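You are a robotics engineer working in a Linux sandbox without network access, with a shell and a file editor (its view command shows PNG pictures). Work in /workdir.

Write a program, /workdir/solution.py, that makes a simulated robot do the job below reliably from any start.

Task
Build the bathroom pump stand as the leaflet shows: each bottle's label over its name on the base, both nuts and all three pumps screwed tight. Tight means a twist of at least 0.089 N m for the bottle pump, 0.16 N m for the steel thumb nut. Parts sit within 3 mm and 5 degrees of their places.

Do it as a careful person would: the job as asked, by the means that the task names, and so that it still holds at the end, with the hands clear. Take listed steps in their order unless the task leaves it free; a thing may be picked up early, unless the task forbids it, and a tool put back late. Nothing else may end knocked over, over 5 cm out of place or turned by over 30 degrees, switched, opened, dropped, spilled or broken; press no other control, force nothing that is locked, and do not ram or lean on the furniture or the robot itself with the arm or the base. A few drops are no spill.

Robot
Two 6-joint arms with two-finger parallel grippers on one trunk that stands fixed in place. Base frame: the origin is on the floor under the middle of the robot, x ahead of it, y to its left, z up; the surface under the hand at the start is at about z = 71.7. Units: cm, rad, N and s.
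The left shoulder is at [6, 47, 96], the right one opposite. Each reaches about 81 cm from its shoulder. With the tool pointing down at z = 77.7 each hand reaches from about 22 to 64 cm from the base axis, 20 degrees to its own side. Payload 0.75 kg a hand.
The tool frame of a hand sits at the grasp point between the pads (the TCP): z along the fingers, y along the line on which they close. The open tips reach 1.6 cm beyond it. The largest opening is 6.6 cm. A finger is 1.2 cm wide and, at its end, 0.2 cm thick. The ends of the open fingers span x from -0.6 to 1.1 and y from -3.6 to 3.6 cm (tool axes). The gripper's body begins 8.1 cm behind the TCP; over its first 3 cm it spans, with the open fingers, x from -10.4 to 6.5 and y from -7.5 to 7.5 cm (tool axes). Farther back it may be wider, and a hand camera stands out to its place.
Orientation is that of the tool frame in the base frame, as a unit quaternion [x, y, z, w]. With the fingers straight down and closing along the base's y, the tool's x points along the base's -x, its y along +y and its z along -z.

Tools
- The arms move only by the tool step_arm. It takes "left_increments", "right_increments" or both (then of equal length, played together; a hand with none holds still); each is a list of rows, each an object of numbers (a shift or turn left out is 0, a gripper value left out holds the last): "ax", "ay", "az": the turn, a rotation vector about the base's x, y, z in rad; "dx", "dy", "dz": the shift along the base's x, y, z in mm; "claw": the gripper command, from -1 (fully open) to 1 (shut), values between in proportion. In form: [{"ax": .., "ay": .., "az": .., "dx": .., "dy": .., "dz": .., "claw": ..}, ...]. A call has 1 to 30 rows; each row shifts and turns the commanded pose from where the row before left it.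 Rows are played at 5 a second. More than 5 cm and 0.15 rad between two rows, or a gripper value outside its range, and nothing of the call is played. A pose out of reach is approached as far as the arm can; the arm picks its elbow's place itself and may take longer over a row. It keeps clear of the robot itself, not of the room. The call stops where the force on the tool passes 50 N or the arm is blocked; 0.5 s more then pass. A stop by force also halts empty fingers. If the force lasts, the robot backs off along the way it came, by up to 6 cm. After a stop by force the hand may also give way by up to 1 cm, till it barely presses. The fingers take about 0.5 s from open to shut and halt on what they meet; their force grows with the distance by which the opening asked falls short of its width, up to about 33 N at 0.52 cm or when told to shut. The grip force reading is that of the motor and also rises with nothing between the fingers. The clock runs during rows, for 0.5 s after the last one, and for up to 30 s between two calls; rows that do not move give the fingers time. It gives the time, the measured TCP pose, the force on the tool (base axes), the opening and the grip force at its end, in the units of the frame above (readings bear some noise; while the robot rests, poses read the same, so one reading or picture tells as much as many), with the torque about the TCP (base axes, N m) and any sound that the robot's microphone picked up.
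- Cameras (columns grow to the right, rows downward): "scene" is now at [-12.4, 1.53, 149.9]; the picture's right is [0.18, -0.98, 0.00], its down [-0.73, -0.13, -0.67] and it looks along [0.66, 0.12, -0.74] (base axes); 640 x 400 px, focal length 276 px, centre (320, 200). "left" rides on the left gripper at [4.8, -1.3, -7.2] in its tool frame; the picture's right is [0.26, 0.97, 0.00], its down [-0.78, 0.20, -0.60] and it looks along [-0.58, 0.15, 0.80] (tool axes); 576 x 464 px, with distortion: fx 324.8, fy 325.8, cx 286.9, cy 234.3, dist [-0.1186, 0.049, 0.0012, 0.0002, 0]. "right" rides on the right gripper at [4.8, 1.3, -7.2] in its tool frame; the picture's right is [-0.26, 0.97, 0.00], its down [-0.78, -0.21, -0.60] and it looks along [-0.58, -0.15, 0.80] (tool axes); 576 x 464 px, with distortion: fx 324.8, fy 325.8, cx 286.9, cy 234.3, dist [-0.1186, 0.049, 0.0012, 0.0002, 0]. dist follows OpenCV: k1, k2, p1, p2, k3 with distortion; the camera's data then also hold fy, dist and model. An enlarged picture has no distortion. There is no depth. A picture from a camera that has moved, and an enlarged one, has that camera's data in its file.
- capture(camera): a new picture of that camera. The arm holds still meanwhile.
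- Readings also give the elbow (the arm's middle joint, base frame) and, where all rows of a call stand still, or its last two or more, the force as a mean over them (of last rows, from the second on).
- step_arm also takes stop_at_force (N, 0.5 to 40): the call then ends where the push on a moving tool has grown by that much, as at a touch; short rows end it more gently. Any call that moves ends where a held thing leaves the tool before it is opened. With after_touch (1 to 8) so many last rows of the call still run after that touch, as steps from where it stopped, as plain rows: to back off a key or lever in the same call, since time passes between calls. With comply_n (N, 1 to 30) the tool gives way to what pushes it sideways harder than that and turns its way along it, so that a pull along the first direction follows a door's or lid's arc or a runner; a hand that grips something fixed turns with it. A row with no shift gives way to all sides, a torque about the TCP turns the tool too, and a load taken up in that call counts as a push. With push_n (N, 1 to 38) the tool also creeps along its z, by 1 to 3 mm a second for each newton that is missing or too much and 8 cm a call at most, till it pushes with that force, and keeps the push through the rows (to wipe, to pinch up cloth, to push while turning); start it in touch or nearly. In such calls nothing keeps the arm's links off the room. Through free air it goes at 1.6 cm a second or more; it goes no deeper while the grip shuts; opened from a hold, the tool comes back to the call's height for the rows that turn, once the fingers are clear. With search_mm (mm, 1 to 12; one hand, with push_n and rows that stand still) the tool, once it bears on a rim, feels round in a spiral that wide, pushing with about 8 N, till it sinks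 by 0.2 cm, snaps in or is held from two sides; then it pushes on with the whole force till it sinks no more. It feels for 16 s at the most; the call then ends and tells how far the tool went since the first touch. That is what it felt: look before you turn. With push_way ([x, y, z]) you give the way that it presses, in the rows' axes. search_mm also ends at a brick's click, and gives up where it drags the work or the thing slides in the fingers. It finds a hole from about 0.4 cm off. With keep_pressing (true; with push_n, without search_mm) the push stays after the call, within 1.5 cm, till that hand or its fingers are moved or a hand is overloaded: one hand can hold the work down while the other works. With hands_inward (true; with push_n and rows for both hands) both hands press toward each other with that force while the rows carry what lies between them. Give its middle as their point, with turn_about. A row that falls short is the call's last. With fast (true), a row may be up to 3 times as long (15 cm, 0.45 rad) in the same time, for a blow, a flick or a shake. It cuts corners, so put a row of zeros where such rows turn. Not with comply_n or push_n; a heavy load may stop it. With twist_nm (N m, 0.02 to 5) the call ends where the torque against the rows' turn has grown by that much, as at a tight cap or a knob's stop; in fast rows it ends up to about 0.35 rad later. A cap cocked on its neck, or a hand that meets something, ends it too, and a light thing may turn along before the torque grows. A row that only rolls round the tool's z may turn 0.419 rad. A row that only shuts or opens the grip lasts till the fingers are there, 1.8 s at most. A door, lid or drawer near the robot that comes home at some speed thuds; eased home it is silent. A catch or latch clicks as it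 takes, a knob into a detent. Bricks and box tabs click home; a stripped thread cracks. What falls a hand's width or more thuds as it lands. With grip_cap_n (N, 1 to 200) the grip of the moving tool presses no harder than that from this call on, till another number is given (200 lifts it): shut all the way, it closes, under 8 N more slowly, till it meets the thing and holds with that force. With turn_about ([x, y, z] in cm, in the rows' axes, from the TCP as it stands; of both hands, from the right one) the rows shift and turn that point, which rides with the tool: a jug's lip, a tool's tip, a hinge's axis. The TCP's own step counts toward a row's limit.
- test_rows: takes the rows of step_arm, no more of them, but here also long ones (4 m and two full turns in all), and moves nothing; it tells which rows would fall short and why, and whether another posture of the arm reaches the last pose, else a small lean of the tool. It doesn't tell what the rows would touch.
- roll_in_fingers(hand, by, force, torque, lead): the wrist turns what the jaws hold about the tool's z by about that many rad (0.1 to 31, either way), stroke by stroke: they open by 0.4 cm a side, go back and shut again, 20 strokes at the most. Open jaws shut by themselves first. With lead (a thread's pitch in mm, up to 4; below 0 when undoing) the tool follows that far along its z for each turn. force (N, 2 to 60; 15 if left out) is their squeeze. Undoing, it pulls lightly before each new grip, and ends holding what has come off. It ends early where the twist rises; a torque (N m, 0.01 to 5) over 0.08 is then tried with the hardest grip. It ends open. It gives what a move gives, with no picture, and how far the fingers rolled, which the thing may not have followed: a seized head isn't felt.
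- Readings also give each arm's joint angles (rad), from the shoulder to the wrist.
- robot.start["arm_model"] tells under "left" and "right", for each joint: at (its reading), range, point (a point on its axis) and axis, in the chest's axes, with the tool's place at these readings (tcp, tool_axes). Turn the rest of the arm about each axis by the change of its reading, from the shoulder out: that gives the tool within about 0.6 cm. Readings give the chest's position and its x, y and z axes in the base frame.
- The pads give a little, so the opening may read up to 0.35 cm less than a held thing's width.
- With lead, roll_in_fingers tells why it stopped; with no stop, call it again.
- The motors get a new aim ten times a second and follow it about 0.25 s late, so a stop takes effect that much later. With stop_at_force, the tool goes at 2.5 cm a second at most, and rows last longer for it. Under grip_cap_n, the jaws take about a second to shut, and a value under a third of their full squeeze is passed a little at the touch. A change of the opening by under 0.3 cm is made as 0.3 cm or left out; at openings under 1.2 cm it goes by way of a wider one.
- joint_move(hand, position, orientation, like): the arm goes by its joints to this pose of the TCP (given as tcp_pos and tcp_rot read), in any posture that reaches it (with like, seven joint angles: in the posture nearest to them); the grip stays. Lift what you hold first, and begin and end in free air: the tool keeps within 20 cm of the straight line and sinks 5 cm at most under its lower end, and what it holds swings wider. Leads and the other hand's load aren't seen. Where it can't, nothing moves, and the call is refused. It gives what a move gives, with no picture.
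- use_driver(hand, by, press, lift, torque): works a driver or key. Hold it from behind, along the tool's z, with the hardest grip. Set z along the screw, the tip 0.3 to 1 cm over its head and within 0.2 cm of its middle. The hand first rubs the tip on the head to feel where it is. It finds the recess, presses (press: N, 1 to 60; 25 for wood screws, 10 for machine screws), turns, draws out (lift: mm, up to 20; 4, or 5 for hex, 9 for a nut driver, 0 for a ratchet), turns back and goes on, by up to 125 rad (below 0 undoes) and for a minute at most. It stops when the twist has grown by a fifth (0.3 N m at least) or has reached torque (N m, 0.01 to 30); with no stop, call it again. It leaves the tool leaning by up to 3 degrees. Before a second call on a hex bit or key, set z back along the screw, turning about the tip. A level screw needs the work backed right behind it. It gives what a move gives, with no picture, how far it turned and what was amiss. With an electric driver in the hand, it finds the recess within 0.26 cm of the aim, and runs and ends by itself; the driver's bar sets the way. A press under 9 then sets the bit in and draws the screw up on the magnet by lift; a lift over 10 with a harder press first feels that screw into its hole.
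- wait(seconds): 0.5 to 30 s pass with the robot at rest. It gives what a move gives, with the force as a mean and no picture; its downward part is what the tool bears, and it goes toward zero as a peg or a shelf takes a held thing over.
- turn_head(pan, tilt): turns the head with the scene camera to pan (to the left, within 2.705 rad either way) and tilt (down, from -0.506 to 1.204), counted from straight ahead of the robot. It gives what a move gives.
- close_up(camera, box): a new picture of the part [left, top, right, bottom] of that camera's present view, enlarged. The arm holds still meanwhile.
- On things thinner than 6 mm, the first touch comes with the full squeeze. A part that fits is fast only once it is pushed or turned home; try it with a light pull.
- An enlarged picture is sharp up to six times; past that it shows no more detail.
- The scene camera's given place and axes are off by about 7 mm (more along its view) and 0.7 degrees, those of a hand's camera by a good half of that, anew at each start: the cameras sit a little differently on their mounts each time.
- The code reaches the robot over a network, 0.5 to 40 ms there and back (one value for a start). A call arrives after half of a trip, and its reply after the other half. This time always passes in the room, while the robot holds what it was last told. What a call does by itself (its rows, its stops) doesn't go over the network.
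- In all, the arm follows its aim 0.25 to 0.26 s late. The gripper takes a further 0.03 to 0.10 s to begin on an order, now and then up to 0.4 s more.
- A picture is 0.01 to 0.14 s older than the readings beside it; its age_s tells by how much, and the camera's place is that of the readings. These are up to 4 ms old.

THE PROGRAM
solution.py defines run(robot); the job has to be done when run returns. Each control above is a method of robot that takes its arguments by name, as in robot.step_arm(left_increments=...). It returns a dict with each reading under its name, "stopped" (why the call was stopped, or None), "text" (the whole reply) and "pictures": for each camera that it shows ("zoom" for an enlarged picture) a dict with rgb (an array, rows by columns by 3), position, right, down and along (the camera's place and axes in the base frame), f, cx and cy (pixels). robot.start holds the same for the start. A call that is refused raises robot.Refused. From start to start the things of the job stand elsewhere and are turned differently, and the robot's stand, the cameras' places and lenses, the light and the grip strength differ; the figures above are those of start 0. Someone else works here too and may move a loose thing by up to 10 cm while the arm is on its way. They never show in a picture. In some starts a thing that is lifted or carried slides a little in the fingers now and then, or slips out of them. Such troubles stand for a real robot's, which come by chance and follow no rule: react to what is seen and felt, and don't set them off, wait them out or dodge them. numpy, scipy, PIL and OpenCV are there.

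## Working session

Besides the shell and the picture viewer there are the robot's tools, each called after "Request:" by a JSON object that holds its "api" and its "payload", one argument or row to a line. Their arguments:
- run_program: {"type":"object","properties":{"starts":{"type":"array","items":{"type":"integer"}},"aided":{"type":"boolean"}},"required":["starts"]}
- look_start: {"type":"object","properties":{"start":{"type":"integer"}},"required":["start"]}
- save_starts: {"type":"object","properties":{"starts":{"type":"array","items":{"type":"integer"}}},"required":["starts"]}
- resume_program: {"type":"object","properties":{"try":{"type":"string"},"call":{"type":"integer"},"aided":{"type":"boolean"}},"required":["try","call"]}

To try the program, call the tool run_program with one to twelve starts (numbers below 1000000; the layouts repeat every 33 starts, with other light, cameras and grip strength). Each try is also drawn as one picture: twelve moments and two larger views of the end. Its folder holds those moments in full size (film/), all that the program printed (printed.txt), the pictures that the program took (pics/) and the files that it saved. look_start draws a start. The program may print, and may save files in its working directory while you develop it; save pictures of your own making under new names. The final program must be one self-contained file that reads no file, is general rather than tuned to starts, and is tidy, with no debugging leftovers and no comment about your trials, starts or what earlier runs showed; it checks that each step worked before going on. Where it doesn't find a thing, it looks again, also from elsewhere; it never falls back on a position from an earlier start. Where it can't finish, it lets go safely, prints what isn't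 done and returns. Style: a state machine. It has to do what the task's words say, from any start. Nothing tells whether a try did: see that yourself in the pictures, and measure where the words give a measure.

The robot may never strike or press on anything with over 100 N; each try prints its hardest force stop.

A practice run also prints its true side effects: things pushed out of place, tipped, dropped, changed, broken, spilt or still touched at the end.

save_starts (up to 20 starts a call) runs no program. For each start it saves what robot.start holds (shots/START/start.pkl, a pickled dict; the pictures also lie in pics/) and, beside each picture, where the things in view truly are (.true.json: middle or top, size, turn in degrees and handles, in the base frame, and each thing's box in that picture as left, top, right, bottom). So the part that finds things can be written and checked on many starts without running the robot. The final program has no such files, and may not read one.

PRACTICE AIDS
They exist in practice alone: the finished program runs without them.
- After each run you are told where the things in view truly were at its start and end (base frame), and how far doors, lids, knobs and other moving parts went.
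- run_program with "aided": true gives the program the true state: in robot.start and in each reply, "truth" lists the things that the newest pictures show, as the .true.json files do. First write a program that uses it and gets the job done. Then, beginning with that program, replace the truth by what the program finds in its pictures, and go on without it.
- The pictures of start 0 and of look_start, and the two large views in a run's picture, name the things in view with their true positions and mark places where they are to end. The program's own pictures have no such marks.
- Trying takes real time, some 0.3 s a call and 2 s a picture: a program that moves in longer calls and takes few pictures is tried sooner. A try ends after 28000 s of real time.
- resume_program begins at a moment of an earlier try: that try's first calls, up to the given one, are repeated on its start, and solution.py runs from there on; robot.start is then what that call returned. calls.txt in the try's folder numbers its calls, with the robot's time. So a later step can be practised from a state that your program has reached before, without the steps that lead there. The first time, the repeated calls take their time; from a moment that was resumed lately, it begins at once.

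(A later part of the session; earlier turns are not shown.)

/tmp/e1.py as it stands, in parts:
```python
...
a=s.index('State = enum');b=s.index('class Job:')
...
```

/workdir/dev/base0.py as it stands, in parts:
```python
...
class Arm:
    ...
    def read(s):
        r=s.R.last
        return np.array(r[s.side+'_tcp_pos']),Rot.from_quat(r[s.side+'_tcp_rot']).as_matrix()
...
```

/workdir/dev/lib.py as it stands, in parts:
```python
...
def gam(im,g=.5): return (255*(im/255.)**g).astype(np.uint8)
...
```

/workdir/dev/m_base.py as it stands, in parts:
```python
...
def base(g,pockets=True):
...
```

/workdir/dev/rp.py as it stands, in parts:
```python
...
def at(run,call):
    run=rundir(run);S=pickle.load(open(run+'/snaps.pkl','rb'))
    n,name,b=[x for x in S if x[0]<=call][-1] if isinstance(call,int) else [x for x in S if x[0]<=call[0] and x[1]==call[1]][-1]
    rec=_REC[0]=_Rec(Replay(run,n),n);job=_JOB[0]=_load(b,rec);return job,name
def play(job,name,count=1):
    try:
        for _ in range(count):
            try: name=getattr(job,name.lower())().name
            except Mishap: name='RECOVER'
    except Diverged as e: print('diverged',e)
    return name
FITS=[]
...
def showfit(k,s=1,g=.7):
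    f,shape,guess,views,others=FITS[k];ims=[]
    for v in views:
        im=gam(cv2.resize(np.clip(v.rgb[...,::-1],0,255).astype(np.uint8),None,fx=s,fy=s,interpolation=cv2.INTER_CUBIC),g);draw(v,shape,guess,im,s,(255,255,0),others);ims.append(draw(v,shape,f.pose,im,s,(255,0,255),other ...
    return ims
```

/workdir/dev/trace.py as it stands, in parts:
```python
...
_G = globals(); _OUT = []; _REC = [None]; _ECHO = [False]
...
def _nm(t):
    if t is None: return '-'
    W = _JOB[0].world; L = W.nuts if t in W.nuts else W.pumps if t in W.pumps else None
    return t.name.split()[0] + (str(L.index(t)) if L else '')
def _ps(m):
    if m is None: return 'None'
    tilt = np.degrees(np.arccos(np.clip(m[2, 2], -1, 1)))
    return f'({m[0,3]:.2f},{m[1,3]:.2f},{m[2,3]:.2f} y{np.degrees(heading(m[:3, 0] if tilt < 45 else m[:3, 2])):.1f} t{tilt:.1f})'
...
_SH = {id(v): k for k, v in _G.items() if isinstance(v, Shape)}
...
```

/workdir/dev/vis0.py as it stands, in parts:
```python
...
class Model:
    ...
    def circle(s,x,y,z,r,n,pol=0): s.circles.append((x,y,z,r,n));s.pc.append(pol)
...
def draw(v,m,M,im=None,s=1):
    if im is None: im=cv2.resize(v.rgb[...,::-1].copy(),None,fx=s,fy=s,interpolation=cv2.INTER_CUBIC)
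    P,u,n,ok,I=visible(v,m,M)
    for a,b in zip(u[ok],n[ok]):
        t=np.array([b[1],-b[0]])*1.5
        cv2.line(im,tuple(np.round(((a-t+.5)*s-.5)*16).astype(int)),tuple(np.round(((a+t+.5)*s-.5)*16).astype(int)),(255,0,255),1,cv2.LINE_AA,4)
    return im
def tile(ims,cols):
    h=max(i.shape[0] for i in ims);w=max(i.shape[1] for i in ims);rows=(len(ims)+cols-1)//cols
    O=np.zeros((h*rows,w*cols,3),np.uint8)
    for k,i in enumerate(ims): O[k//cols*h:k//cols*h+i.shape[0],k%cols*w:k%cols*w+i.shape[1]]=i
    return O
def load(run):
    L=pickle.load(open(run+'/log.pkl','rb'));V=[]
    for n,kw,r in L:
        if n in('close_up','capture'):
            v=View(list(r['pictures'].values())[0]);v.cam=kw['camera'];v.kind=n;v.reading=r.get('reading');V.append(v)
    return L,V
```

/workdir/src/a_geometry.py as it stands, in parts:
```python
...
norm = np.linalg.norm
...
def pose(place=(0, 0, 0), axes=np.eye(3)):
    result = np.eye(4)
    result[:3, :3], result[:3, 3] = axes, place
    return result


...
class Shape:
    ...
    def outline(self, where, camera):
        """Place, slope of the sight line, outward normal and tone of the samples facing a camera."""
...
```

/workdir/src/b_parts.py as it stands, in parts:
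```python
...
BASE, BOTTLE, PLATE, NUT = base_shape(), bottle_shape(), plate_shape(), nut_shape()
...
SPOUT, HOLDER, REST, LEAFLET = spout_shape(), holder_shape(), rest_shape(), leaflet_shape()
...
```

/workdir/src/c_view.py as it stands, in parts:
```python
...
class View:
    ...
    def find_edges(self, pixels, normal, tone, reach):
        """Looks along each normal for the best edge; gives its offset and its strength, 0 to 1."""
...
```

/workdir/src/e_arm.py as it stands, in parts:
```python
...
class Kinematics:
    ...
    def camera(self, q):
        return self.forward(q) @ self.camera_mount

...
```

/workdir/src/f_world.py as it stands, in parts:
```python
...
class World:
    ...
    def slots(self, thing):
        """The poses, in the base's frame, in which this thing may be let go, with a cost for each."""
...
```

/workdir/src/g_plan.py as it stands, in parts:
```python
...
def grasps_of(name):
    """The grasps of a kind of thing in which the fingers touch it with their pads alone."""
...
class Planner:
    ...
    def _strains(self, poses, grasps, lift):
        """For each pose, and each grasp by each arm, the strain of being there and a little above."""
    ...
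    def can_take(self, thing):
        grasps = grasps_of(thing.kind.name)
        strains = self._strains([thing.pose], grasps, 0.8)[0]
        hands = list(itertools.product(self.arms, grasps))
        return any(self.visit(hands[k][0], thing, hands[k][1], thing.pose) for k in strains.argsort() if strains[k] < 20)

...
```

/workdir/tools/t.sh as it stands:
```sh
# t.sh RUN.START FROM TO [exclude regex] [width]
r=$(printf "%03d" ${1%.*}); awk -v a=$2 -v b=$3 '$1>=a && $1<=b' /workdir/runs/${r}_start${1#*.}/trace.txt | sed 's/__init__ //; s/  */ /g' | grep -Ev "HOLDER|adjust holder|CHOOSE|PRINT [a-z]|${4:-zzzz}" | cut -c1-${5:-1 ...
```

Request:
{"api": "run_program", "payload": {
  "starts": [3,10,12,0],
  "aided": true
}}

```text
start 3: the program ran to its end; ended at 225 s after 178 calls; force stops 0; side effects: none; picture: runs/031_start3/film.png
truly, at the start (base frame, cm): pump stand base middle [33.9, 17.0, 79.4], turned -70.0 degrees; square shampoo bottle middle [71.8, 28.0, 79.1], turned 80.0 degrees; square conditioner bottle middle [55.9, 22.3, 79.1], turned -113.0 degrees; square body wash bottle middle [46.0, 43.7, 79.1], turned 170.0 degrees; collar plate middle [52.1, 3.9, 74.3], turned -97.0 degrees; bottle pump middle [42.0, -13.3, 73.7], turned 136.0 degrees; bottle pump middle [34.6, -27.0, 73.7], turned 83.0 degrees; bottle pump middle [35.1, -17.2, 73.7], turned 143.0 degrees; steel thumb nut middle [33.1, -18.0, 73.1], turned 45.0 degrees; steel thumb nut middle [38.7, -43.3, 73.1], turned 39.0 degrees; wooden pump holder middle [48.0, -27.8, 77.8], turned -97.0 degrees; wooden plate rest middle [52.1, 3.9, 73.2], turned -97.0 degrees; pump stand leaflet middle [70.0, -5.3, 85.7], turned -88.0 degrees
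truly, at the end (base frame, cm): pump stand base middle [33.9, 17.0, 79.4], turned -70.0 degrees; square shampoo bottle middle [71.8, 28.0, 79.1], turned 80.0 degrees; square conditioner bottle middle [55.9, 22.3, 79.1], turned -113.0 degrees; square body wash bottle middle [46.0, 43.7, 79.1], turned 170.0 degrees; collar plate middle [52.1, 3.9, 74.3], turned -97.0 degrees; bottle pump middle [42.0, -13.3, 73.7], turned 136.0 degrees; bottle pump middle [34.6, -27.0, 73.7], turned 83.0 degrees; bottle pump middle [35.1, -17.2, 73.7], turned 143.0 degrees; steel thumb nut middle [33.1, -18.0, 73.1], turned 45.0 degrees; steel thumb nut middle [38.7, -43.3, 73.1], turned 39.0 degrees
calls 178 clock 225 cpu 37 mishaps 0 PRINT Not done: the body wash bottle isn't in place; the conditioner bottle isn't in place; the shampoo bottle isn't in place; the plate isn't in place; the nut isn't in place; the nut isn't in place; the pump isn't in place; the pump isn't in place; the pump isn't in place

start 10: the program ran to its end; ended at 332 s after 306 calls; force stops 0; side effects: none; picture: runs/031_start10/film.png
truly, at the start (base frame, cm): pump stand base middle [31.8, 14.9, 78.1], turned 77.0 degrees; square shampoo bottle middle [59.9, 5.6, 77.8], turned 73.0 degrees; square conditioner bottle middle [52.2, 43.9, 77.8], turned 12.0 degrees; square body wash bottle middle [56.9, 31.7, 77.8], turned 20.0 degrees; collar plate middle [46.8, 8.0, 73.0], turned -68.0 degrees; bottle pump middle [34.2, -11.9, 72.6], turned -166.0 degrees; bottle pump middle [31.8, -37.1, 72.6], turned 56.0 degrees; steel thumb nut middle [44.3, -20.9, 71.8], turned 4.0 degrees; steel thumb nut middle [36.9, -23.8, 71.8], turned 34.0 degrees; wooden plate rest middle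 [46.8, 8.0, 71.9], turned -68.0 degrees; wooden pump holder middle [54.2, -30.8, 76.5], turned -95.0 degrees
truly, at the end (base frame, cm): pump stand base middle [31.8, 14.9, 78.1], turned 77.0 degrees; square shampoo bottle middle [30.4, 8.8, 78.6], turned 77.0 degrees; square conditioner bottle middle [31.8, 14.9, 78.6], turned 77.0 degrees; square body wash bottle middle [33.2, 21.0, 78.6], turned 77.0 degrees; collar plate middle [31.9, 14.8, 83.4], turned -103.0 degrees; bottle pump middle [62.9, -34.6, 72.6], turned -22.0 degrees; bottle pump middle [34.2, -11.9, 72.6], turned -166.0 degrees; bottle pump middle [31.8, -37.1, 72.6], turned 56.0 degrees; steel thumb nut middle [44.3, -20.9, 71.8], turned 4.0 degrees; steel thumb nut middle [36.9, -23.8, 71.8], turned 34.0 degrees
calls 306 clock 332 cpu 46 mishaps 1 PRINT Not done: the nut isn't in place; the nut isn't in place; the pump isn't in place; the pump isn't in place; the pump isn't in place

start 12: the program ran to its end; ended at 75 s after 55 calls; force stops 0; side effects: none; picture: runs/031_start12/film.png
truly, at the start (base frame, cm): pump stand base middle [37.4, 5.2, 78.6], turned -96.0 degrees; square shampoo bottle middle [53.1, 40.1, 78.4], turned -52.0 degrees; square conditioner bottle middle [24.5, 24.6, 78.4], turned 110.0 degrees; square body wash bottle middle [38.8, 33.0, 78.4], turned -154.0 degrees; collar plate middle [48.4, 1.5, 73.5], turned -96.0 degrees; bottle pump middle [33.7, -18.2, 73.2], turned 105.0 degrees; bottle pump middle [32.6, -57.6, 73.2], turned 142.0 degrees; bottle pump middle [28.7, -18.2, 73.2], turned -87.0 degrees; steel thumb nut middle [45.5, -28.5, 72.4], turned 162.0 degrees; steel thumb nut middle [36.5, -21.9, 72.4], turned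 114.0 degrees; pump stand leaflet middle [63.2, -23.7, 84.9], turned -99.0 degrees; wooden pump holder middle [27.7, -44.3, 82.9], turned 91.0 degrees; wooden plate rest middle [48.4, 1.5, 72.5], turned -96.0 degrees
truly, at the end (base frame, cm): pump stand base middle [37.4, 5.2, 78.6], turned -96.0 degrees; square shampoo bottle middle [53.1, 40.1, 78.4], turned -52.0 degrees; square conditioner bottle middle [24.5, 24.6, 78.4], turned 110.0 degrees; square body wash bottle middle [38.8, 33.0, 78.4], turned -154.0 degrees; collar plate middle [48.4, 1.5, 73.5], turned -96.0 degrees; bottle pump middle [33.7, -18.2, 73.2], turned 105.0 degrees; bottle pump middle [32.6, -57.6, 73.2], turned 142.0 degrees; bottle pump middle [28.7, -18.2, 73.2], turned -87.0 degrees; steel thumb nut middle [45.5, -28.5, 72.4], turned 162.0 degrees; steel thumb nut middle [36.5, -21.9, 72.4], turned 114.0 degrees; wooden plate rest middle [48.4, 1.5, 72.5], turned -96.0 degrees; wooden pump holder middle [27.7, -44.3, 82.9], turned 91.0 degrees; pump stand leaflet middle [63.2, -23.7, 84.9], turned -99.0 degrees
table, others) for v in views], count):
                        ~~~~~~~~~~^^^^^^^^^^^^^^^^^^^^^^^^^^^^^^^^^^^^^^^^^^^^^^^^^^^^^^^^^^^^^^^^^^^^^^^^^^^
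  File "solution.py", line 705, in candidates
    score = sum(c.score(shape, rest, first, last) for c in charts) / len(charts)
            ~~~^^^^^^^^^^^^^^^^^^^^^^^^^^^^^^^^^^^^^^^^^^^^^^^^^^^
  File "solution.py", line 705, in <genexpr>
    score = sum(c.score(shape, rest, first, last) for c in charts) / len(charts)
                ~~~~~~~^^^^^^^^^^^^^^^^^^^^^^^^^^
  File "solution.py", line 693, in score
    return total * np.float32(1 / (3 * len(place)))
                              ~~^~~~~~~~~~~~~~~~~~
ZeroDivisionError: division by zero

calls 55 clock 75 cpu 20 mishaps 2 !! CRASH Traceback (most recent call last):
  File "solution.py", line 2658, in run
    job = _JOB[0] = Job(rec); job.run()
                              ~~~~~~~^^
  File "solution.py", line 2115, in run
    state = getattr(self, state.name.lower())()
  File "solution.py", line 2642, in

start 0: the program ran to its end; ended at 440 s after 408 calls; force stops 0; side effects: none; picture: runs/031_start0/film.png
truly, at the start (base frame, cm): pump stand base middle [29.8, 7.2, 78.6], turned -84.0 degrees; square shampoo bottle middle [28.3, 34.5, 78.4], turned -80.0 degrees; square conditioner bottle middle [38.4, 39.9, 78.4], turned 166.0 degrees; square body wash bottle middle [48.0, 53.6, 78.4], turned 44.0 degrees; collar plate middle [45.9, 11.8, 73.5], turned -69.0 degrees; bottle pump middle [57.9, -25.5, 74.0], turned -126.0 degrees; bottle pump middle [56.2, -11.7, 73.1], turned -173.0 degrees; bottle pump middle [35.0, -13.7, 73.1], turned 141.0 degrees; steel thumb nut middle [47.4, -40.6, 72.4], turned 93.0 degrees; steel thumb nut middle [30.1, -32.4, 72.4], turned -94.0 degrees; wooden pump holder middle [50.1, -17.8, 77.1], turned -82.0 degrees; wooden plate rest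 middle [45.9, 11.8, 72.5], turned -69.0 degrees; pump stand leaflet middle [68.9, 18.4, 84.9], turned -85.0 degrees
truly, at the end (base frame, cm): pump stand base middle [29.8, 7.2, 78.6], turned -84.0 degrees; square shampoo bottle middle [29.2, 13.4, 79.2], turned -83.0 degrees; square conditioner bottle middle [29.9, 7.2, 79.2], turned -84.0 degrees; square body wash bottle middle [30.5, 1.1, 79.2], turned -84.0 degrees; collar plate middle [29.9, 7.1, 84.0], turned -84.0 degrees; bottle pump middle [57.9, -25.5, 74.0], turned -126.0 degrees; bottle pump middle [56.2, -11.7, 73.1], turned -173.0 degrees; bottle pump middle [35.0, -13.7, 73.1], turned 141.0 degrees; steel thumb nut middle [31.1, -4.2, 84.9], turned 138.0 degrees; steel thumb nut middle [30.1, -32.4, 72.4], turned -94.0 degrees
calls 408 clock 440 cpu 27 mishaps 0 PRINT Not done: the nut isn't in place; the pump isn't in place; the pump isn't in place; the pump isn't in place
```

```bash
cd /workdir; for s in 3 10 12 0; do echo "== $s"; sh tools/t.sh 31.$s 0 9999 "fit<|twist|steer|press" | tail -n 14; done
```

```text
== 3
 98 116 find leaflet(70,-5) holder(48,-27) base(34,17) body(45,44) conditioner(55,22) shampoo(71,28) plate(52,4) nut0? nut1? pump0? pump1? pump2? cpu4
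 114 140 update [1. 0.8 1.5 1.8 2. 1.3 0.9 0.9] 
 131 164 update [1. 0.8 1.5 1.8 2. 1.2 0.9 0.9 1.2 1. 1. 2. 1.6 1.2 1.7 1.4] 
 133 170 calibrate False (34.06,17.42,72.00 y110.6 t0.0) ERR[ 0.16 0.42 -0.5 ] y-70 t0 pockets [ 6.25 0. -6.25] scene d[0.00 0.00 0.00|0.0 0.0 0.0] cp
 133 170 START -
 135 171 CALIBRATE -
 141 171 find leaflet(70,-5) holder(48,-27) base(34,17) body(55,22) conditioner(45,44) shampoo(71,28) plate(52,4) nut0? nut1? pump0? pump1? pump2? cpu
 157 194 update [0.6 1. 1.2 1. 0.9 1.6 1.7 2. ] 
 174 218 update [0.7 0.9 1.2 1. 0.8 1.6 1.7 2. 1.6 2.5 2.5 1.3 1.2 1.5 1.6 1.2] 
 176 224 calibrate False (33.95,17.43,72.00 y110.6 t0.0) ERR[ 0.05 0.43 -0.5 ] y-70 t0 pockets [ 6.25 0. -6.25] scene d[0.00 0.00 0.00|0.0 0.0 0.0] cp
 176 224 START -
 178 225 GIVE_UP -
 178 225 FINISH -
 178 225 PRINT Not done: the body wash bottle isn't in place; the conditioner bottle isn't in place; the shampoo bottle isn't in place; the plate isn'
== 10
 295 325 RELEASE plate
 299 328 see_stand (31.97,15.07,71.23 y77.1 t0.0) ERR[0.17 0.17 0.03] y77 t0 drift[0.08 0.12 0. ] 0.12 
 299 328 fit_mounted plate (-0.16,-0.13,12.11 y0.2 t0.4) 
 299 328 REVIEW plate
 305 328 find leaflet(75,0) holder(54,-31) base(32,15) nut0(37,-24) nut1(45,-21) pump0(34,-39) pump1(62,-37) pump2(34,-9) 
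 305 328 route nut1 None 
 305 328 route nut0 None 
 305 328 blockers nut1: [] 
 305 328 blockers nut0: [] 
 305 328 route nut1 bold None 
 305 328 route nut0 bold None 
 305 328 GIVE_UP -
 305 328 FINISH -
 306 332 PRINT Not done: the nut isn't in place; the nut isn't in place; the pump isn't in place; the pump isn't in place; the pump isn't in place
== 12
 0 0 START -
 4 7 CALIBRATE -
 10 7 find leaflet(62,-22) holder? base(37,7) body(38,35) conditioner(52,42) shampoo(24,26) plate(48,3) nut0? nut1? pump0? pump1? pump2? cpu5
 26 32 update [1.8 0.6 0.8 0.8 0.1 1.2 1.9 1.6] 
 43 58 update [1.8 0.6 0.8 0.8 0.1 1.2 1.9 1.6 0.9 1.1 0.7 0.9 1.5 3.6 0.8 1. ] 
 45 62 calibrate True (37.44,5.13,71.81 y-95.9 t0.0) ERR[ 0.04 -0.07 0.11] y-96 t0 pockets [ 6.25 0. -6.25] scene d[1.18 -0.05 0.32|0.2 0.2 -0.0] cpu6
 45 62 REVIEW -
 53 62 find leaflet? holder? base(37,5) body(39,33) conditioner(53,40) shampoo(69,-40) plate(48,1) nut0(37,-22) nut1(45,-29) pump0(36,-18) pump1(26,-1
 53 62 EXPLORE holder
 55 75 !! EXPLORE holder ZeroDivisionError('division by zero') @ score<<genexpr><candidates<_search<find<explore<explore
 55 75 !! CRASH Traceback (most recent call last):
== 0
 371 409 screw 5.60 False total 33.6 tight False idle 0.115 
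 373 413 TURN nut1
 374 414 set_opening right 0.0 -> 2.38 grip33.3 
 397 433 screw 4.21 True total 37.8 tight True idle 0.115 
 401 435 see_stand (28.99,7.07,71.64 y-83.8 t0.0) ERR[-0.81 -0.13 -0.06] y-84 t0 drift[-0.06 0.1 0. ] -0.03 
 401 435 fit_mounted nut1 (11.60,0.03,12.45 y128.7 t0.9) 
 401 435 REVIEW nut1
 407 435 find leaflet(68,18) holder(50,-18) base(29,7) nut0(29,-32) pump0(36,-12) pump1(56,-9) pump2(55,-23) 
 407 435 route nut0 None 
 407 435 blockers nut0: [] 
 407 435 route nut0 bold None 
 407 435 GIVE_UP -
 407 435 FINISH -
 408 440 PRINT Not done: the nut isn't in place; the pump isn't in place; the pump isn't in place; the pump isn't in place
```

```bash
cd /workdir && cat > dev/q_2.py <<'E'
exec(open('/workdir/dev/rp.py').read())
for run,call in (('31.10',(305,'GIVE_UP')),('31.0',(407,'GIVE_UP'))):
    job,name=at(run,call);W=job.world;P=job.planner
    for t in W.nuts:
        if t.slot is not None: continue
        print(_nm(t),_ps(t.pose),P.can_take(t))
        G=grasps_of('nut');slots,_=W.slots(t)
        S=P._strains([W.base.pose@s for s in slots],G,2.6);print(np.isfinite(S).sum(1)[::12], np.isfinite(P._strains([t.pose],G,.8)).sum())
E
OMP_NUM_THREADS=1 python3 dev/q_2.py; sh tools/t.sh 31.10 0 300 "fit<|twist|steer|press" | grep -E "examine|!!|lower|see_stand"
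```

```text
nut0 (37.11,-23.67,72.87 y71.5 t179.7) False
[228 228 150 150] 0
nut1 (44.52,-20.71,72.72 y74.7 t179.7) False
[228 228 150 150] 0
nut0 (29.20,-32.47,73.28 y-179.0 t179.9) False
[168 168] 0
 106 140 examine pump0 (33.85,-38.93,72.61 y-33.9 t90.3) ERR[ 0.21 0.27 -0.06] y56 t90 w0.00 frontTrue 
 110 145 examine pump2 None w0.00 frontTrue 
 110 145 !! EXAMINE pump2 Mishap("the pump isn't where it was thought") @ examine
 121 155 examine body (52.39,44.03,71.11 y11.9 t0.0) ERR[0.19 0.12 0.01] y12 t0 w0.32 frontTrue 
 125 160 examine conditioner (57.10,31.83,71.05 y22.8 t0.3) ERR[ 0.2 0.1 -0.05] y20 t0 w-0.24 frontTrue 
 129 164 examine plate (47.07,8.09,72.63 y112.6 t0.1) ERR[ 0.27 0.09 -0.12] y-68 t0 w0.00 frontTrue 
 134 173 examine pump2 (34.46,-9.07,72.54 y104.0 t90.6) ERR[ 0.22 0.03 -0.02] y-166 t90 w0.00 frontTrue 
 138 178 examine nut1 (44.52,-20.71,72.72 y74.7 t179.7) ERR[0.22 0.2 0.22] y4 t0 w0.00 frontTrue 
 142 182 examine nut0 (37.11,-23.67,72.87 y71.5 t179.7) ERR[0.21 0.13 0.37] y34 t0 w0.00 frontTrue 
 146 187 examine holder (54.40,-30.67,71.09 y85.4 t0.1) ERR[ 0.21 0.12 -0.06] y-95 t0 w0.00 frontTrue 
 150 192 examine pump1 (61.55,-36.52,72.53 y-111.2 t90.3) ERR[ 0.29 0.34 -0.16] y-22 t90 w0.00 frontTrue 
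 155 201 examine shampoo (60.11,5.79,71.04 y73.1 t0.1) ERR[ 0.22 0.18 -0.06] y73 t0 w0.74 frontTrue 
 170 222 see_stand (31.78,15.02,71.22 y77.3 t0.0) ERR[-0.02 0.12 0.02] y77 t0 drift[-0.2 0.08 -0. ] 0.04 
 174 224 see_stand (31.81,15.04,71.24 y77.4 t0.0) ERR[0.01 0.14 0.04] y77 t0 drift[-0.17 0.1 0.01] 0.10 
 180 230 lower to 0.50 at 1.42 
 181 232 lower to 2.50 at 2.49 
 184 232 see_stand (31.82,15.05,71.25 y77.4 t0.0) ERR[0.02 0.15 0.05] y77 t0 drift[-0.16 0.1 0.02] 0.14 
 190 238 lower to 0.50 at 0.53 
 191 240 lower to -0.30 at 0.07 
 195 242 see_stand (31.81,15.08,71.25 y77.4 t0.0) ERR[0.01 0.18 0.05] y77 t0 drift[-0.18 0.13 0.02] 0.09 
 214 258 see_stand (31.92,14.91,71.25 y77.3 t0.0) ERR[0.12 0.01 0.05] y77 t0 drift[-0.07 -0.05 0.02] -0.02 
 218 259 see_stand (31.91,14.89,71.27 y77.3 t0.0) ERR[ 0.11 -0.01 0.07] y77 t0 drift[-0.08 -0.06 0.05] 0.01 
 221 263 lower to 0.50 at 0.42 
 222 264 lower to -0.45 at 0.02 
 226 268 see_stand (31.91,14.90,71.28 y77.3 t0.0) ERR[0.11 0. 0.08] y77 t0 drift[-0.08 -0.05 0.06] 0.01 
 246 284 see_stand (32.01,14.91,71.22 y77.3 t0.0) ERR[0.21 0.01 0.02] y77 t0 drift[ 0.02 -0.04 -0. ] 0.01 
 250 286 see_stand (32.01,14.91,71.23 y77.4 t0.0) ERR[0.21 0.01 0.03] y77 t0 drift[ 0.02 -0.04 -0. ] 0.07 
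 256 292 lower to 0.50 at 0.54 
 257 294 lower to -0.30 at 0.05 
 261 296 see_stand (32.02,14.91,71.23 y77.4 t0.0) ERR[0.22 0.01 0.03] y77 t0 drift[ 0.02 -0.04 0.01] 0.11 
 283 314 see_stand (32.01,15.04,71.23 y77.3 t0.0) ERR[0.21 0.14 0.03] y77 t0 drift[0.02 0.08 0. ] -0.00 
 287 316 see_stand (32.07,15.10,71.22 y77.3 t0.0) ERR[0.27 0.2 0.02] y77 t0 drift[ 0.06 0.14 -0. ] 0.02 
 293 322 lower to 1.50 at 1.47 
 294 323 lower to 0.80 at 1.06 
 295 325 lower to -0.30 at 0.15 
 299 328 see_stand (31.97,15.07,71.23 y77.1 t0.0) ERR[0.17 0.17 0.03] y77 t0 drift[0.08 0.12 0. ] 0.12 
```

```bash
cd /workdir && cat dev/lib.py; python3 - <<'E'
import json,glob
for s in range(20):
    seen={}
    for f in glob.glob(f'/workdir/shots/{s}/pics/*.true.json')+glob.glob(f'/workdir/shots/{s}/*.true.json'):
        d=json.load(open(f))
        for x in (d if isinstance(d,list) else d.get('things',d.get('truth',[]))):
            if x.get('tilt') and 'pump' != x['name'].split()[-1]: seen[x['name']+str(x['centre'])]=x['tilt']
    print(s,seen)
E
cat > dev/q_3.py <<'E'
exec(open('/workdir/dev/rp.py').read())
ims=[]
for run,call in (('31.10',(137,'EXAMINE')),('31.10',(141,'EXAMINE'))):
    job,name=at(run,call);FITS.clear();play(job,name)
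    ims+=[gam(v.rgb[...,::-1].astype(np.uint8),.7) for v in FITS[0][3]]+showfit(0)
def crop(im,r=90):
    h,w=im.shape[:2];return cv2.resize(im[h//2-r:h//2+r,w//2-r:w//2+r],None,fx=2,fy=2,interpolation=cv2.INTER_CUBIC)
cv2.imwrite('v/a.png',np.vstack([np.hstack([crop(i) for i in ims[k:k+4]]) for k in (0,4)]))
E
OMP_NUM_THREADS=1 python3 dev/q_3.py
```

```text
import glob,pickle,sys,os,time,json
for _f in sorted(glob.glob('/workdir/src/*.py')): exec(compile(open(_f).read(),_f,'exec'))
np.set_printoptions(precision=3,suppress=True,linewidth=220)
def draw(v,shape,M,im=None,s=1,col=(255,0,255),others=()):
    if im is None: im=cv2.resize(v.rgb[...,::-1].astype(np.uint8),None,fx=s,fy=s,interpolation=cv2.INTER_CUBIC)
    P,u,n,t=v.outline(shape,M,others)
    for a,b in zip(u,n):
        t=np.array([b[1],-b[0]])*1.5
        cv2.line(im,tuple(np.round(((a-t+.5)*s-.5)*16).astype(int)),tuple(np.round(((a+t+.5)*s-.5)*16).astype(int)),col,1,cv2.LINE_AA,4)
    return im
def dots(v,P,im=None,s=1,col=(255,0,255)):
    if im is None: im=cv2.resize(v.rgb[...,::-1].astype(np.uint8),None,fx=s,fy=s,interpolation=cv2.INTER_CUBIC)
    for a in v.project(P):
        if abs(a).max()<5000: cv2.circle(im,tuple(np.round(((a+.5)*s-.5)*16).astype(int)),12,col,-1,cv2.LINE_AA,4)
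    return im
def tile(ims,cols):
    h=max(i.shape[0] for i in ims);w=max(i.shape[1] for i in ims);rows=(len(ims)+cols-1)//cols
    O=np.zeros((h*rows,w*cols,3),np.uint8)
    for k,i in enumerate(ims): O[k//cols*h:k//cols*h+i.shape[0],k%cols*w:k%cols*w+i.shape[1]]=i
    return O
def gam(im,g=.5): return (255*(im/255.)**g).astype(np.uint8)
def truth_pose(t):
    return pose(t['centre'])@turn_z(rad(t['yaw']))
0 {}
1 {}
2 {'wooden pump holder[43.7, -42.5, 82.9]': 90}
3 {}
4 {}
5 {}
6 {}
7 {}
8 {}
9 {}
10 {}
11 {}
12 {'wooden pump holder[27.7, -44.3, 82.9]': 90}
13 {}
14 {}
15 {'square conditioner bottle[36.9, 49.7, 73.5]': 90, 'square body wash bottle[45.6, 30.7, 74.9]': 107}
16 {}
17 {}
18 {}
19 {'wooden pump holder[53.2, -34.8, 83.1]': 90}
 134      0 EXAMINE nut1
 138    178   fit<new> NUT q0.60 n122 d[0.12 0.04 -0.18|-0.1 0.0 -0.0] 
 138    178   fit<new> NUT q0.93 n84 d[-0.35 -0.15 0.08|0.2 -0.0 -0.0] 
 138    178   fit<new> NUT q0.28 n123 d[0.02 -0.01 0.18|-0.0 0.0 -0.0] 
 138    178   fit<new> NUT q0.33 n122 d[0.07 -0.03 0.22|-0.0 -0.0 0.0] 
 138    178   fit<new> NUT q0.21 n38 d[-0.01 -0.07 -0.01|-0.0 -0.0 0.0] 
 138    178   fit<new> NUT q0.93 n84 d[-0.00 -0.01 0.01|0.2 -0.0 -0.0] 
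 138    178  examine nut1 (44.52,-20.71,72.72 y74.7 t179.7) ERR[0.22 0.2  0.22] y4 t0 w0.00 frontTrue 
 138      0 EXAMINE nut0
 142    182   fit<new> NUT q0.61 n122 d[0.10 0.04 -0.06|-0.0 0.1 -0.0] 
 142    182   fit<new> NUT q0.94 n84 d[-0.36 -0.16 0.23|0.1 -0.0 0.0] 
 142    182   fit<new> NUT q0.36 n83 d[0.17 0.06 -0.01|0.0 0.0 -0.0] 
 142    182   fit<new> NUT q0.23 n123 d[-0.04 0.04 0.19|-0.0 0.0 -0.0] 
 142    182   fit<new> NUT q0.26 n97 d[-0.06 0.05 -0.07|0.0 0.0 0.0] 
 142    182   fit<new> NUT q0.94 n84 d[-0.00 -0.01 0.01|0.1 -0.0 -0.0] 
 142    182  examine nut0 (37.11,-23.67,72.87 y71.5 t179.7) ERR[0.21 0.13 0.37] y34 t0 w0.00 frontTrue 
```

View /workdir/v/a.png

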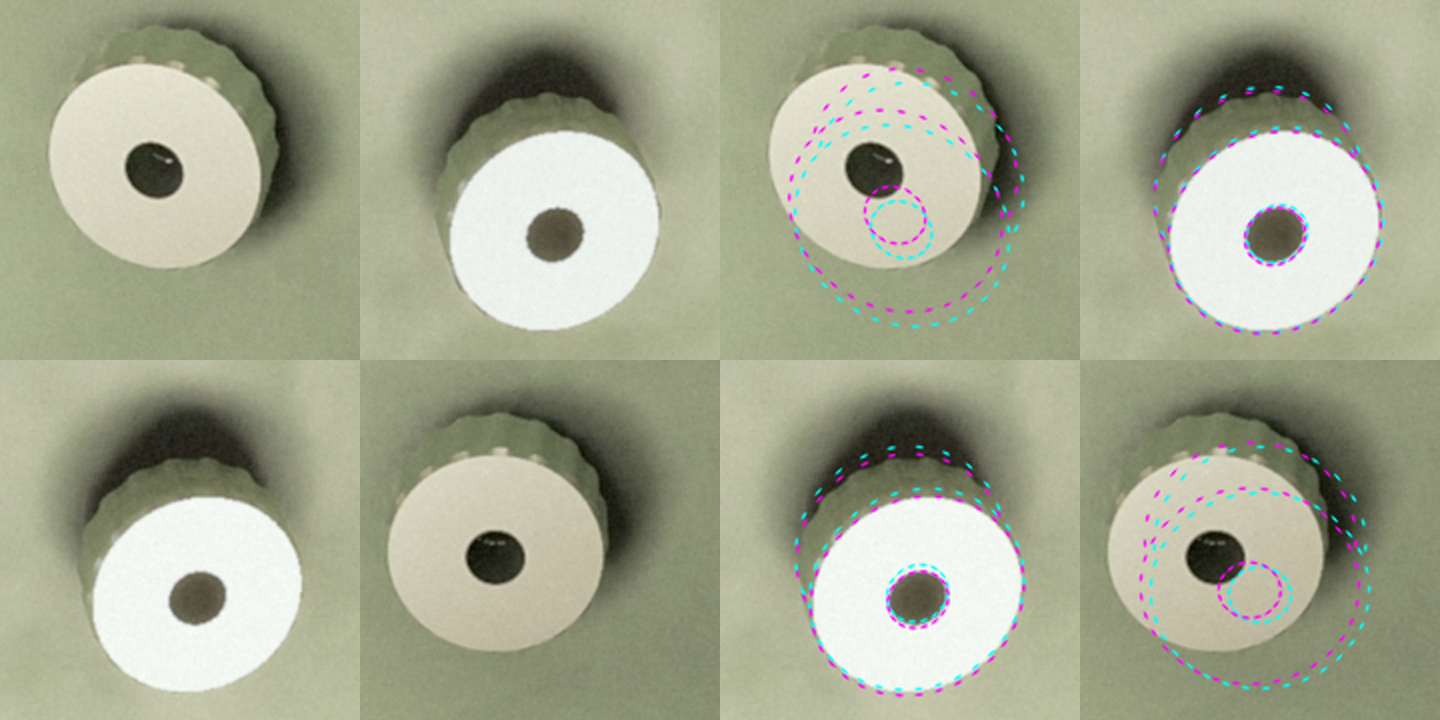

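```bash
cd /workdir && cat dev/f_1.py; cat > dev/q_4.py <<'E'
exec(open('/workdir/dev/rp.py').read())
job,name=at('31.12',(45,'REVIEW'));FITS.clear();play(job,name)
for k,(f,shape,guess,views,others) in enumerate(FITS):
    if shape in (HOLDER,LEAFLET,BOTTLE): print(k,_SH[id(shape)],_ps(f.pose),round(f.quality,2),f.count)
v=job.eyes.overview;im=v.rgb[...,::-1].astype(np.uint8).copy()
for t in job.world.things:
    if t.pose is not None: draw(v,t.kind.shape,t.pose,im)
cv2.imwrite('v/a.png',im);print(im.shape)
E
OMP_NUM_THREADS=1 python3 dev/q_4.py | cut -c1-100 | head -70
```

```text
__name__='x';exec(open('/workdir/dev/sv.py').read())
class FR:
    def __init__(s,st): s.start=st
for s in map(int,sys.argv[1:]):
    V,T,L=survey(s);rig=Rig(FR(L[0][2]));rig.reply=[r for n,kw,r in L if 'left_tcp_pos' in r][-1];W=World(rig.arms[0].shoulder[2]);W.table=foot(T['base'][0])[2,3]
    P=Planner(rig.arms,W);E=Eyes(rig,W,Driver(rig,P));v=mosaic(s)[0];v.screens=E._arms();t0=time.time();E.find(v,W.things);out=[]
    for group,keys,c in((W.nuts,['nut'],(0,0,.7)),(W.pumps,['pu'],(0,-.72,-2.7)),(W.bottles,['sh','co','bw'],(0,0,6.7)),([W.plate],['pl'],(0,0,.25)),([W.holder],['hold'],(0,0,5.35)),([W.base],['base'],(0,0,6.9)),([W.leaflet],['leaf'],(0,0,13.3))):
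        C=[t['centre'] for k in keys for t in T.get(k,[])];F=[put(t.pose,c) for t in group if t.solid]
        for t in group:
            if t.solid:
                f=Fit(t.kind.sketch,t.pose,[v],UPRIGHT,.2,W.solids(t));p=put(t.pose,c)
                if min([9]+[norm(p-x) for x in C])>1.3: out.append(f'EXTRA {t.kind.name} {p.round()} q{f.quality:.2f} n{f.count}')
                elif group is W.nuts: out.append(f'{f.quality:.2f}')
        out+=[f'MISS {keys[0]} {x}' for x in C if min([9]+[norm(p-x) for p in F])>1.3]
    print(s,f'{time.time()-t0:.0f}s',sum(t.pose is None for t in W.things),'lost','; '.join(out))
  45      0 REVIEW -
  53      0   fit<new>  q0.85 n397 d[-0.02 -0.00 0.00|-0.0 0.0 -0.1] 
  53      0   fit<new> LEAFLET q0.75 n60 d[-0.36 -0.10 -0.04|0.0 -0.1 -0.2] 
  53      0   fit<new> LEAFLET q0.75 n60 d[-0.28 0.36 -0.03|-0.1 -0.0 -0.2] 
  53      0   fit<new> LEAFLET q0.60 n60 d[-0.13 0.06 -0.02|-0.0 -0.0 0.5] 
  53      0   fit<new> LEAFLET q0.65 n60 d[-0.13 -0.11 -0.01|0.0 -0.0 0.5] 
  53      0   fit<new> LEAFLET q0.58 n60 d[-0.39 0.28 -0.06|-0.1 -0.1 -0.2] 
  53      0   fit<new> LEAFLET q0.64 n50 d[0.20 0.20 0.01|0.1 0.0 1.2] 
  53      0   fit<new> LEAFLET q0.35 n60 d[0.03 -0.03 0.01|-0.1 0.1 -0.1] 
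  53      0   fit<new> LEAFLET q0.60 n53 d[-0.01 0.16 -0.01|-0.0 -0.0 1.2] 
  53      0   fit<new> BOTTLE q0.76 n145 d[-0.01 -0.03 -0.03|0.1 0.0 -2.4] 
  53      0   fit<new> BOTTLE q0.83 n145 d[-0.03 0.30 -0.02|0.0 0.1 4.6] 
  53      0   fit<new> BOTTLE q0.42 n151 d[-0.04 -0.05 0.01|0.2 -0.1 -2.1] 
  53      0   fit<new> BOTTLE q0.26 n145 d[-0.23 -0.05 -0.01|-0.0 0.1 -0.1] 
  53      0   fit<new> BOTTLE q0.28 n145 d[-0.10 -0.07 -0.00|0.1 -0.1 0.5] 
  53      0   fit<new> BOTTLE q0.55 n135 d[0.03 -0.14 0.00|0.1 0.0 4.8] 
  53      0   fit<new> BOTTLE q0.20 n127 d[0.38 -0.07 0.04|0.1 0.1 -0.9] 
  53      0   fit<new> BOTTLE q0.30 n145 d[0.24 0.04 0.02|-0.1 0.1 -0.7] 
  53      0   fit<new> BOTTLE q0.75 n144 d[-0.01 -0.03 -0.04|0.1 0.0 -2.3] 
  53      0   fit<new> BOTTLE q0.42 n151 d[-0.04 -0.05 0.01|0.2 -0.1 -2.1] 
  53      0   fit<new> BOTTLE q0.26 n145 d[-0.23 -0.05 -0.01|-0.0 0.1 -0.1] 
  53      0   fit<new> BOTTLE q0.28 n145 d[-0.10 -0.07 -0.00|0.1 -0.1 0.5] 
  53      0   fit<new> BOTTLE q0.55 n135 d[0.03 -0.14 0.00|0.1 0.0 4.8] 
  53      0   fit<new> BOTTLE q0.20 n127 d[0.38 -0.07 0.04|0.1 0.1 -0.9] 
  53      0   fit<new> BOTTLE q0.30 n145 d[0.24 0.04 0.02|-0.1 0.1 -0.7] 
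  53      0   fit<new> BOTTLE q0.22 n145 d[0.25 0.07 0.01|0.1 0.1 -1.0] 
  53      0   fit<new> BOTTLE q0.42 n151 d[-0.04 -0.05 0.01|0.2 -0.1 -2.1] 
  53      0   fit<new> BOTTLE q0.26 n145 d[-0.23 -0.05 -0.01|-0.0 0.1 -0.1] 
  53      0   fit<new> BOTTLE q0.28 n145 d[-0.10 -0.07 -0.00|0.1 -0.1 0.5] 
  53      0   fit<new> BOTTLE q0.55 n135 d[0.03 -0.14 0.00|0.1 0.0 4.8] 
  53      0   fit<new> BOTTLE q0.20 n127 d[0.38 -0.07 0.04|0.1 0.1 -0.9] 
  53      0   fit<new> BOTTLE q0.30 n145 d[0.24 0.04 0.02|-0.1 0.1 -0.7] 
  53      0   fit<new> BOTTLE q0.22 n145 d[0.25 0.07 0.01|0.1 0.1 -1.0] 
  53      0   fit<new> BOTTLE q0.19 n145 d[0.19 0.08 0.01|-0.0 0.0 2.7] 
  53      0   fit<new> PLATE q0.90 n210 d[-0.17 0.18 -0.01|0.0 -0.1 -0.9] 
  53      0   fit<new> PLATE q0.40 n210 d[-0.10 0.09 -0.01|-0.0 -0.1 0.8] 
  53      0   fit<new> PLATE q0.47 n206 d[-0.01 0.02 -0.01|0.0 0.0 1.7] 
  53      0   fit<new> PLATE q0.41 n210 d[-0.12 0.23 0.01|-0.0 0.0 -0.3] 
  53      0   fit<new> PLATE q0.57 n210 d[0.10 -0.01 -0.01|-0.0 -0.1 -1.0] 
  53      0   fit<new> PLATE q0.31 n196 d[0.20 0.13 0.03|0.1 -0.0 -0.0] 
  53      0   fit<new> PLATE q0.42 n240 d[-0.13 -0.11 -0.01|-0.1 -0.1 0.0] 
  53      0   fit<new> PLATE q0.50 n240 d[-0.11 0.01 -0.03|-0.0 0.0 0.1] 
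  53      0   fit<new> NUT q0.85 n62 d[-0.09 0.17 0.00|-0.0 -0.1 0.0] 
  53      0   fit<new> NUT q0.84 n62 d[0.10 -0.23 0.03|-0.0 -0.1 -0.0] 
  53      0   fit<new> NUT q0.35 n62 d[0.05 0.00 0.00|0.0 0.0 0.0] 
  53      0   fit<new> NUT q0.52 n62 d[0.09 -0.09 0.00|-0.0 0.0 -0.0] 
  53      0   fit<new> NUT q0.68 n62 d[-0.00 0.03 -0.00|-0.0 0.0 -0.0] 
  53      0   fit<new> NUT q0.50 n62 d[-0.01 -0.08 0.00|0.0 0.0 0.0] 
  53      0   fit<new> NUT q0.53 n62 d[-0.06 0.19 -0.01|-0.0 -0.0 -0.0] 
  53      0   fit<new> NUT q0.52 n61 d[-0.11 0.25 -0.02|-0.0 -0.0 0.0] 
  53      0   fit<new> NUT q0.84 n62 d[0.10 -0.23 0.03|-0.0 -0.1 -0.0] 
  53      0   fit<new> NUT q0.35 n62 d[0.05 0.00 0.00|0.0 0.0 0.0] 
  53      0   fit<new> NUT q0.90 n62 d[-0.11 -0.05 0.01|-0.0 -0.1 0.0] 
  53      0   fit<new> NUT q0.52 n62 d[0.09 -0.09 0.00|-0.0 0.0 -0.0] 
  53      0   fit<new> NUT q0.68 n62 d[-0.00 0.03 -0.00|-0.0 0.0 -0.0] 
  53      0   fit<new> NUT q0.50 n62 d[-0.01 -0.08 0.00|0.0 0.0 0.0] 
  53      0   fit<new> NUT q0.53 n62 d[-0.06 0.19 -0.01|-0.0 -0.0 -0.0] 
  53      0   fit<new> NUT q0.52 n61 d[-0.11 0.25 -0.02|-0.0 -0.0 0.0] 
  53      0   fit<new> PUMP_SKETCH q0.85 n100 d[-0.13 -0.12 -0.10|0.5 -1.6 -1.0] 
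  53      0   fit<new> PUMP_SKETCH q0.43 n97 d[-0.10 0.14 -0.13|-0.2 3.7 0.0] 
  53      0   fit<new> PUMP_SKETCH q0.85 n92 d[0.20 -0.25 0.19|-0.0 0.4 0.4] 
  53      0   fit<new> PUMP_SKETCH q0.44 n99 d[0.00 -0.03 0.04|-0.1 1.1 -1.0] 
  53      0   fit<new> PUMP_SKETCH q0.62 n97 d[0.00 0.05 -0.10|-1.1 3.5 -3.6] 
  53      0   fit<new> PUMP_SKETCH q0.61 n98 d[0.00 -0.21 0.04|0.0 -0.8 0.8] 
  53      0   fit<new> PUMP_SKETCH q0.42 n96 d[-0.08 0.19 -0.06|-0.6 0.1 1.0] 
  53      0   fit<new> PUMP_SKETCH q0.37 n99 d[-0.03 0.02 -0.01|0.3 -5.3 1.7] 
  53      0   fit<new> PUMP_SKETCH q0.85 n92 d[0.20 -0.25 0.19|-0.0 0.4 0.4] 
  53      0   fit<new> PUMP_SKETCH q0.59 n92 d[-0.05 0.03 -0.03|0.0 -0.3 0.7] 
  53      0   fit<new> PUMP_SKETCH q0.70 n98 d[-0.01 -0.25 0.05|2.1 -6.7 1.1] 
  53      0   fit<new> PUMP_SKETCH q0.42 n96 d[-0.08 0.19 -0.06|-0.6 0.1 1.0] 
```

View /workdir/v/a.png

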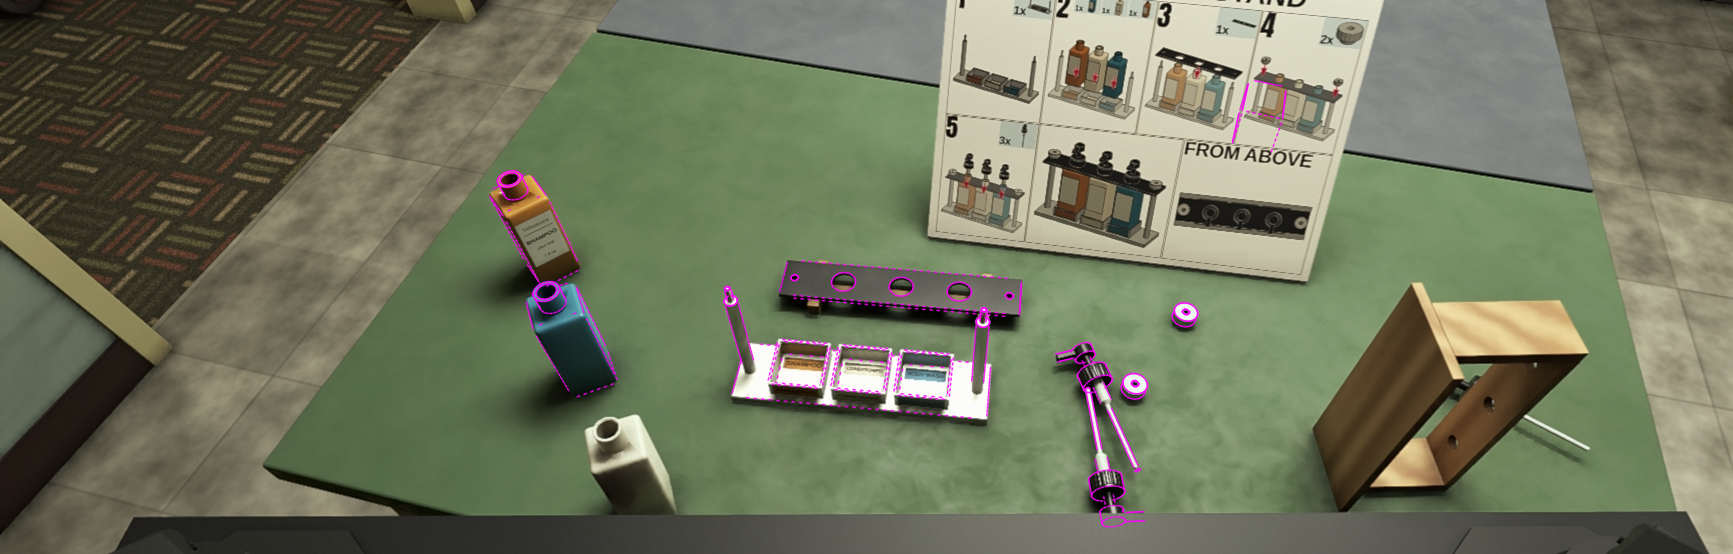

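```bash
cd /workdir && cat >> dev/rp.py <<'E'
def hitmap(v,shape,M,others=(),s=2,pad=25):
    P,u,n,t=v.outline(shape,M,others);sc=v.f/np.median((P-v.eye)@v.camera[:3,2]);tol=max(1,.06*sc)
    o,st=v.find_edges(u,n,t,int(2*tol+.5));ok=(abs(o)<tol)&(st>.3)
    lo=np.maximum(u.min(0)-pad,0).astype(int);hi=(u.max(0)+pad).astype(int)
    im=gam(cv2.resize(np.clip(v.rgb[lo[1]:hi[1],lo[0]:hi[0],::-1],0,255).astype(np.uint8),None,fx=s,fy=s,interpolation=cv2.INTER_CUBIC),.7)
    for a,k in zip(u-lo,ok): cv2.circle(im,tuple(np.round(((a+.5)*s-.5)*16).astype(int)),20,(0,255,0) if k else (0,0,255),-1,cv2.LINE_AA,4)
    return im
def quiet(): _ECHO[0]=False;_G['_dump']=lambda j:0
E
cat > dev/q_4.py <<'E'
exec(open('/workdir/dev/rp.py').read());quiet()
job,name=at('31.12',(45,'REVIEW'));FITS.clear();play(job,name);ims=[]
for k,(f,shape,guess,views,others) in enumerate(FITS):
    if shape in (HOLDER,) and k<40: print(k,_SH[id(shape)],_ps(f.pose),round(f.quality,2),f.count)
v=job.eyes.overview
for sh,xy in ((HOLDER,(28,-44)),(BOTTLE,(24.5,24.6)),(LEAFLET,(63,-24))):
    f,shape,guess,views,others=max((x for x in FITS if x[1] is sh and norm(x[0].pose[:2,3]-xy)<8),key=lambda x:x[0].quality)
    ims.append(hitmap(v,shape,f.pose,others,{HOLDER:2,BOTTLE:4,LEAFLET:1.3}[sh]))
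cv2.imwrite('v/a.png',tile(ims,3))
E
OMP_NUM_THREADS=1 python3 dev/q_4.py | cut -c1-100 | head -70
```

```text
9 HOLDER (59.33,-2.19,83.10 y-98.0 t89.9) 0.35 194
10 HOLDER (61.15,-2.47,83.05 y-97.6 t89.9) 0.36 191
11 HOLDER (56.89,-7.97,83.07 y-20.9 t90.0) 0.59 153
12 HOLDER (62.78,-3.38,83.05 y-99.1 t89.9) 0.43 234
13 HOLDER (64.16,-2.97,83.04 y-91.4 t90.0) 0.27 199
14 HOLDER (65.64,-3.05,83.01 y-92.5 t90.0) 0.38 191
15 HOLDER (28.21,-40.24,83.08 y-89.0 t89.7) 0.46 180
16 HOLDER (68.01,-3.92,83.04 y-97.8 t90.2) 0.2 179
```

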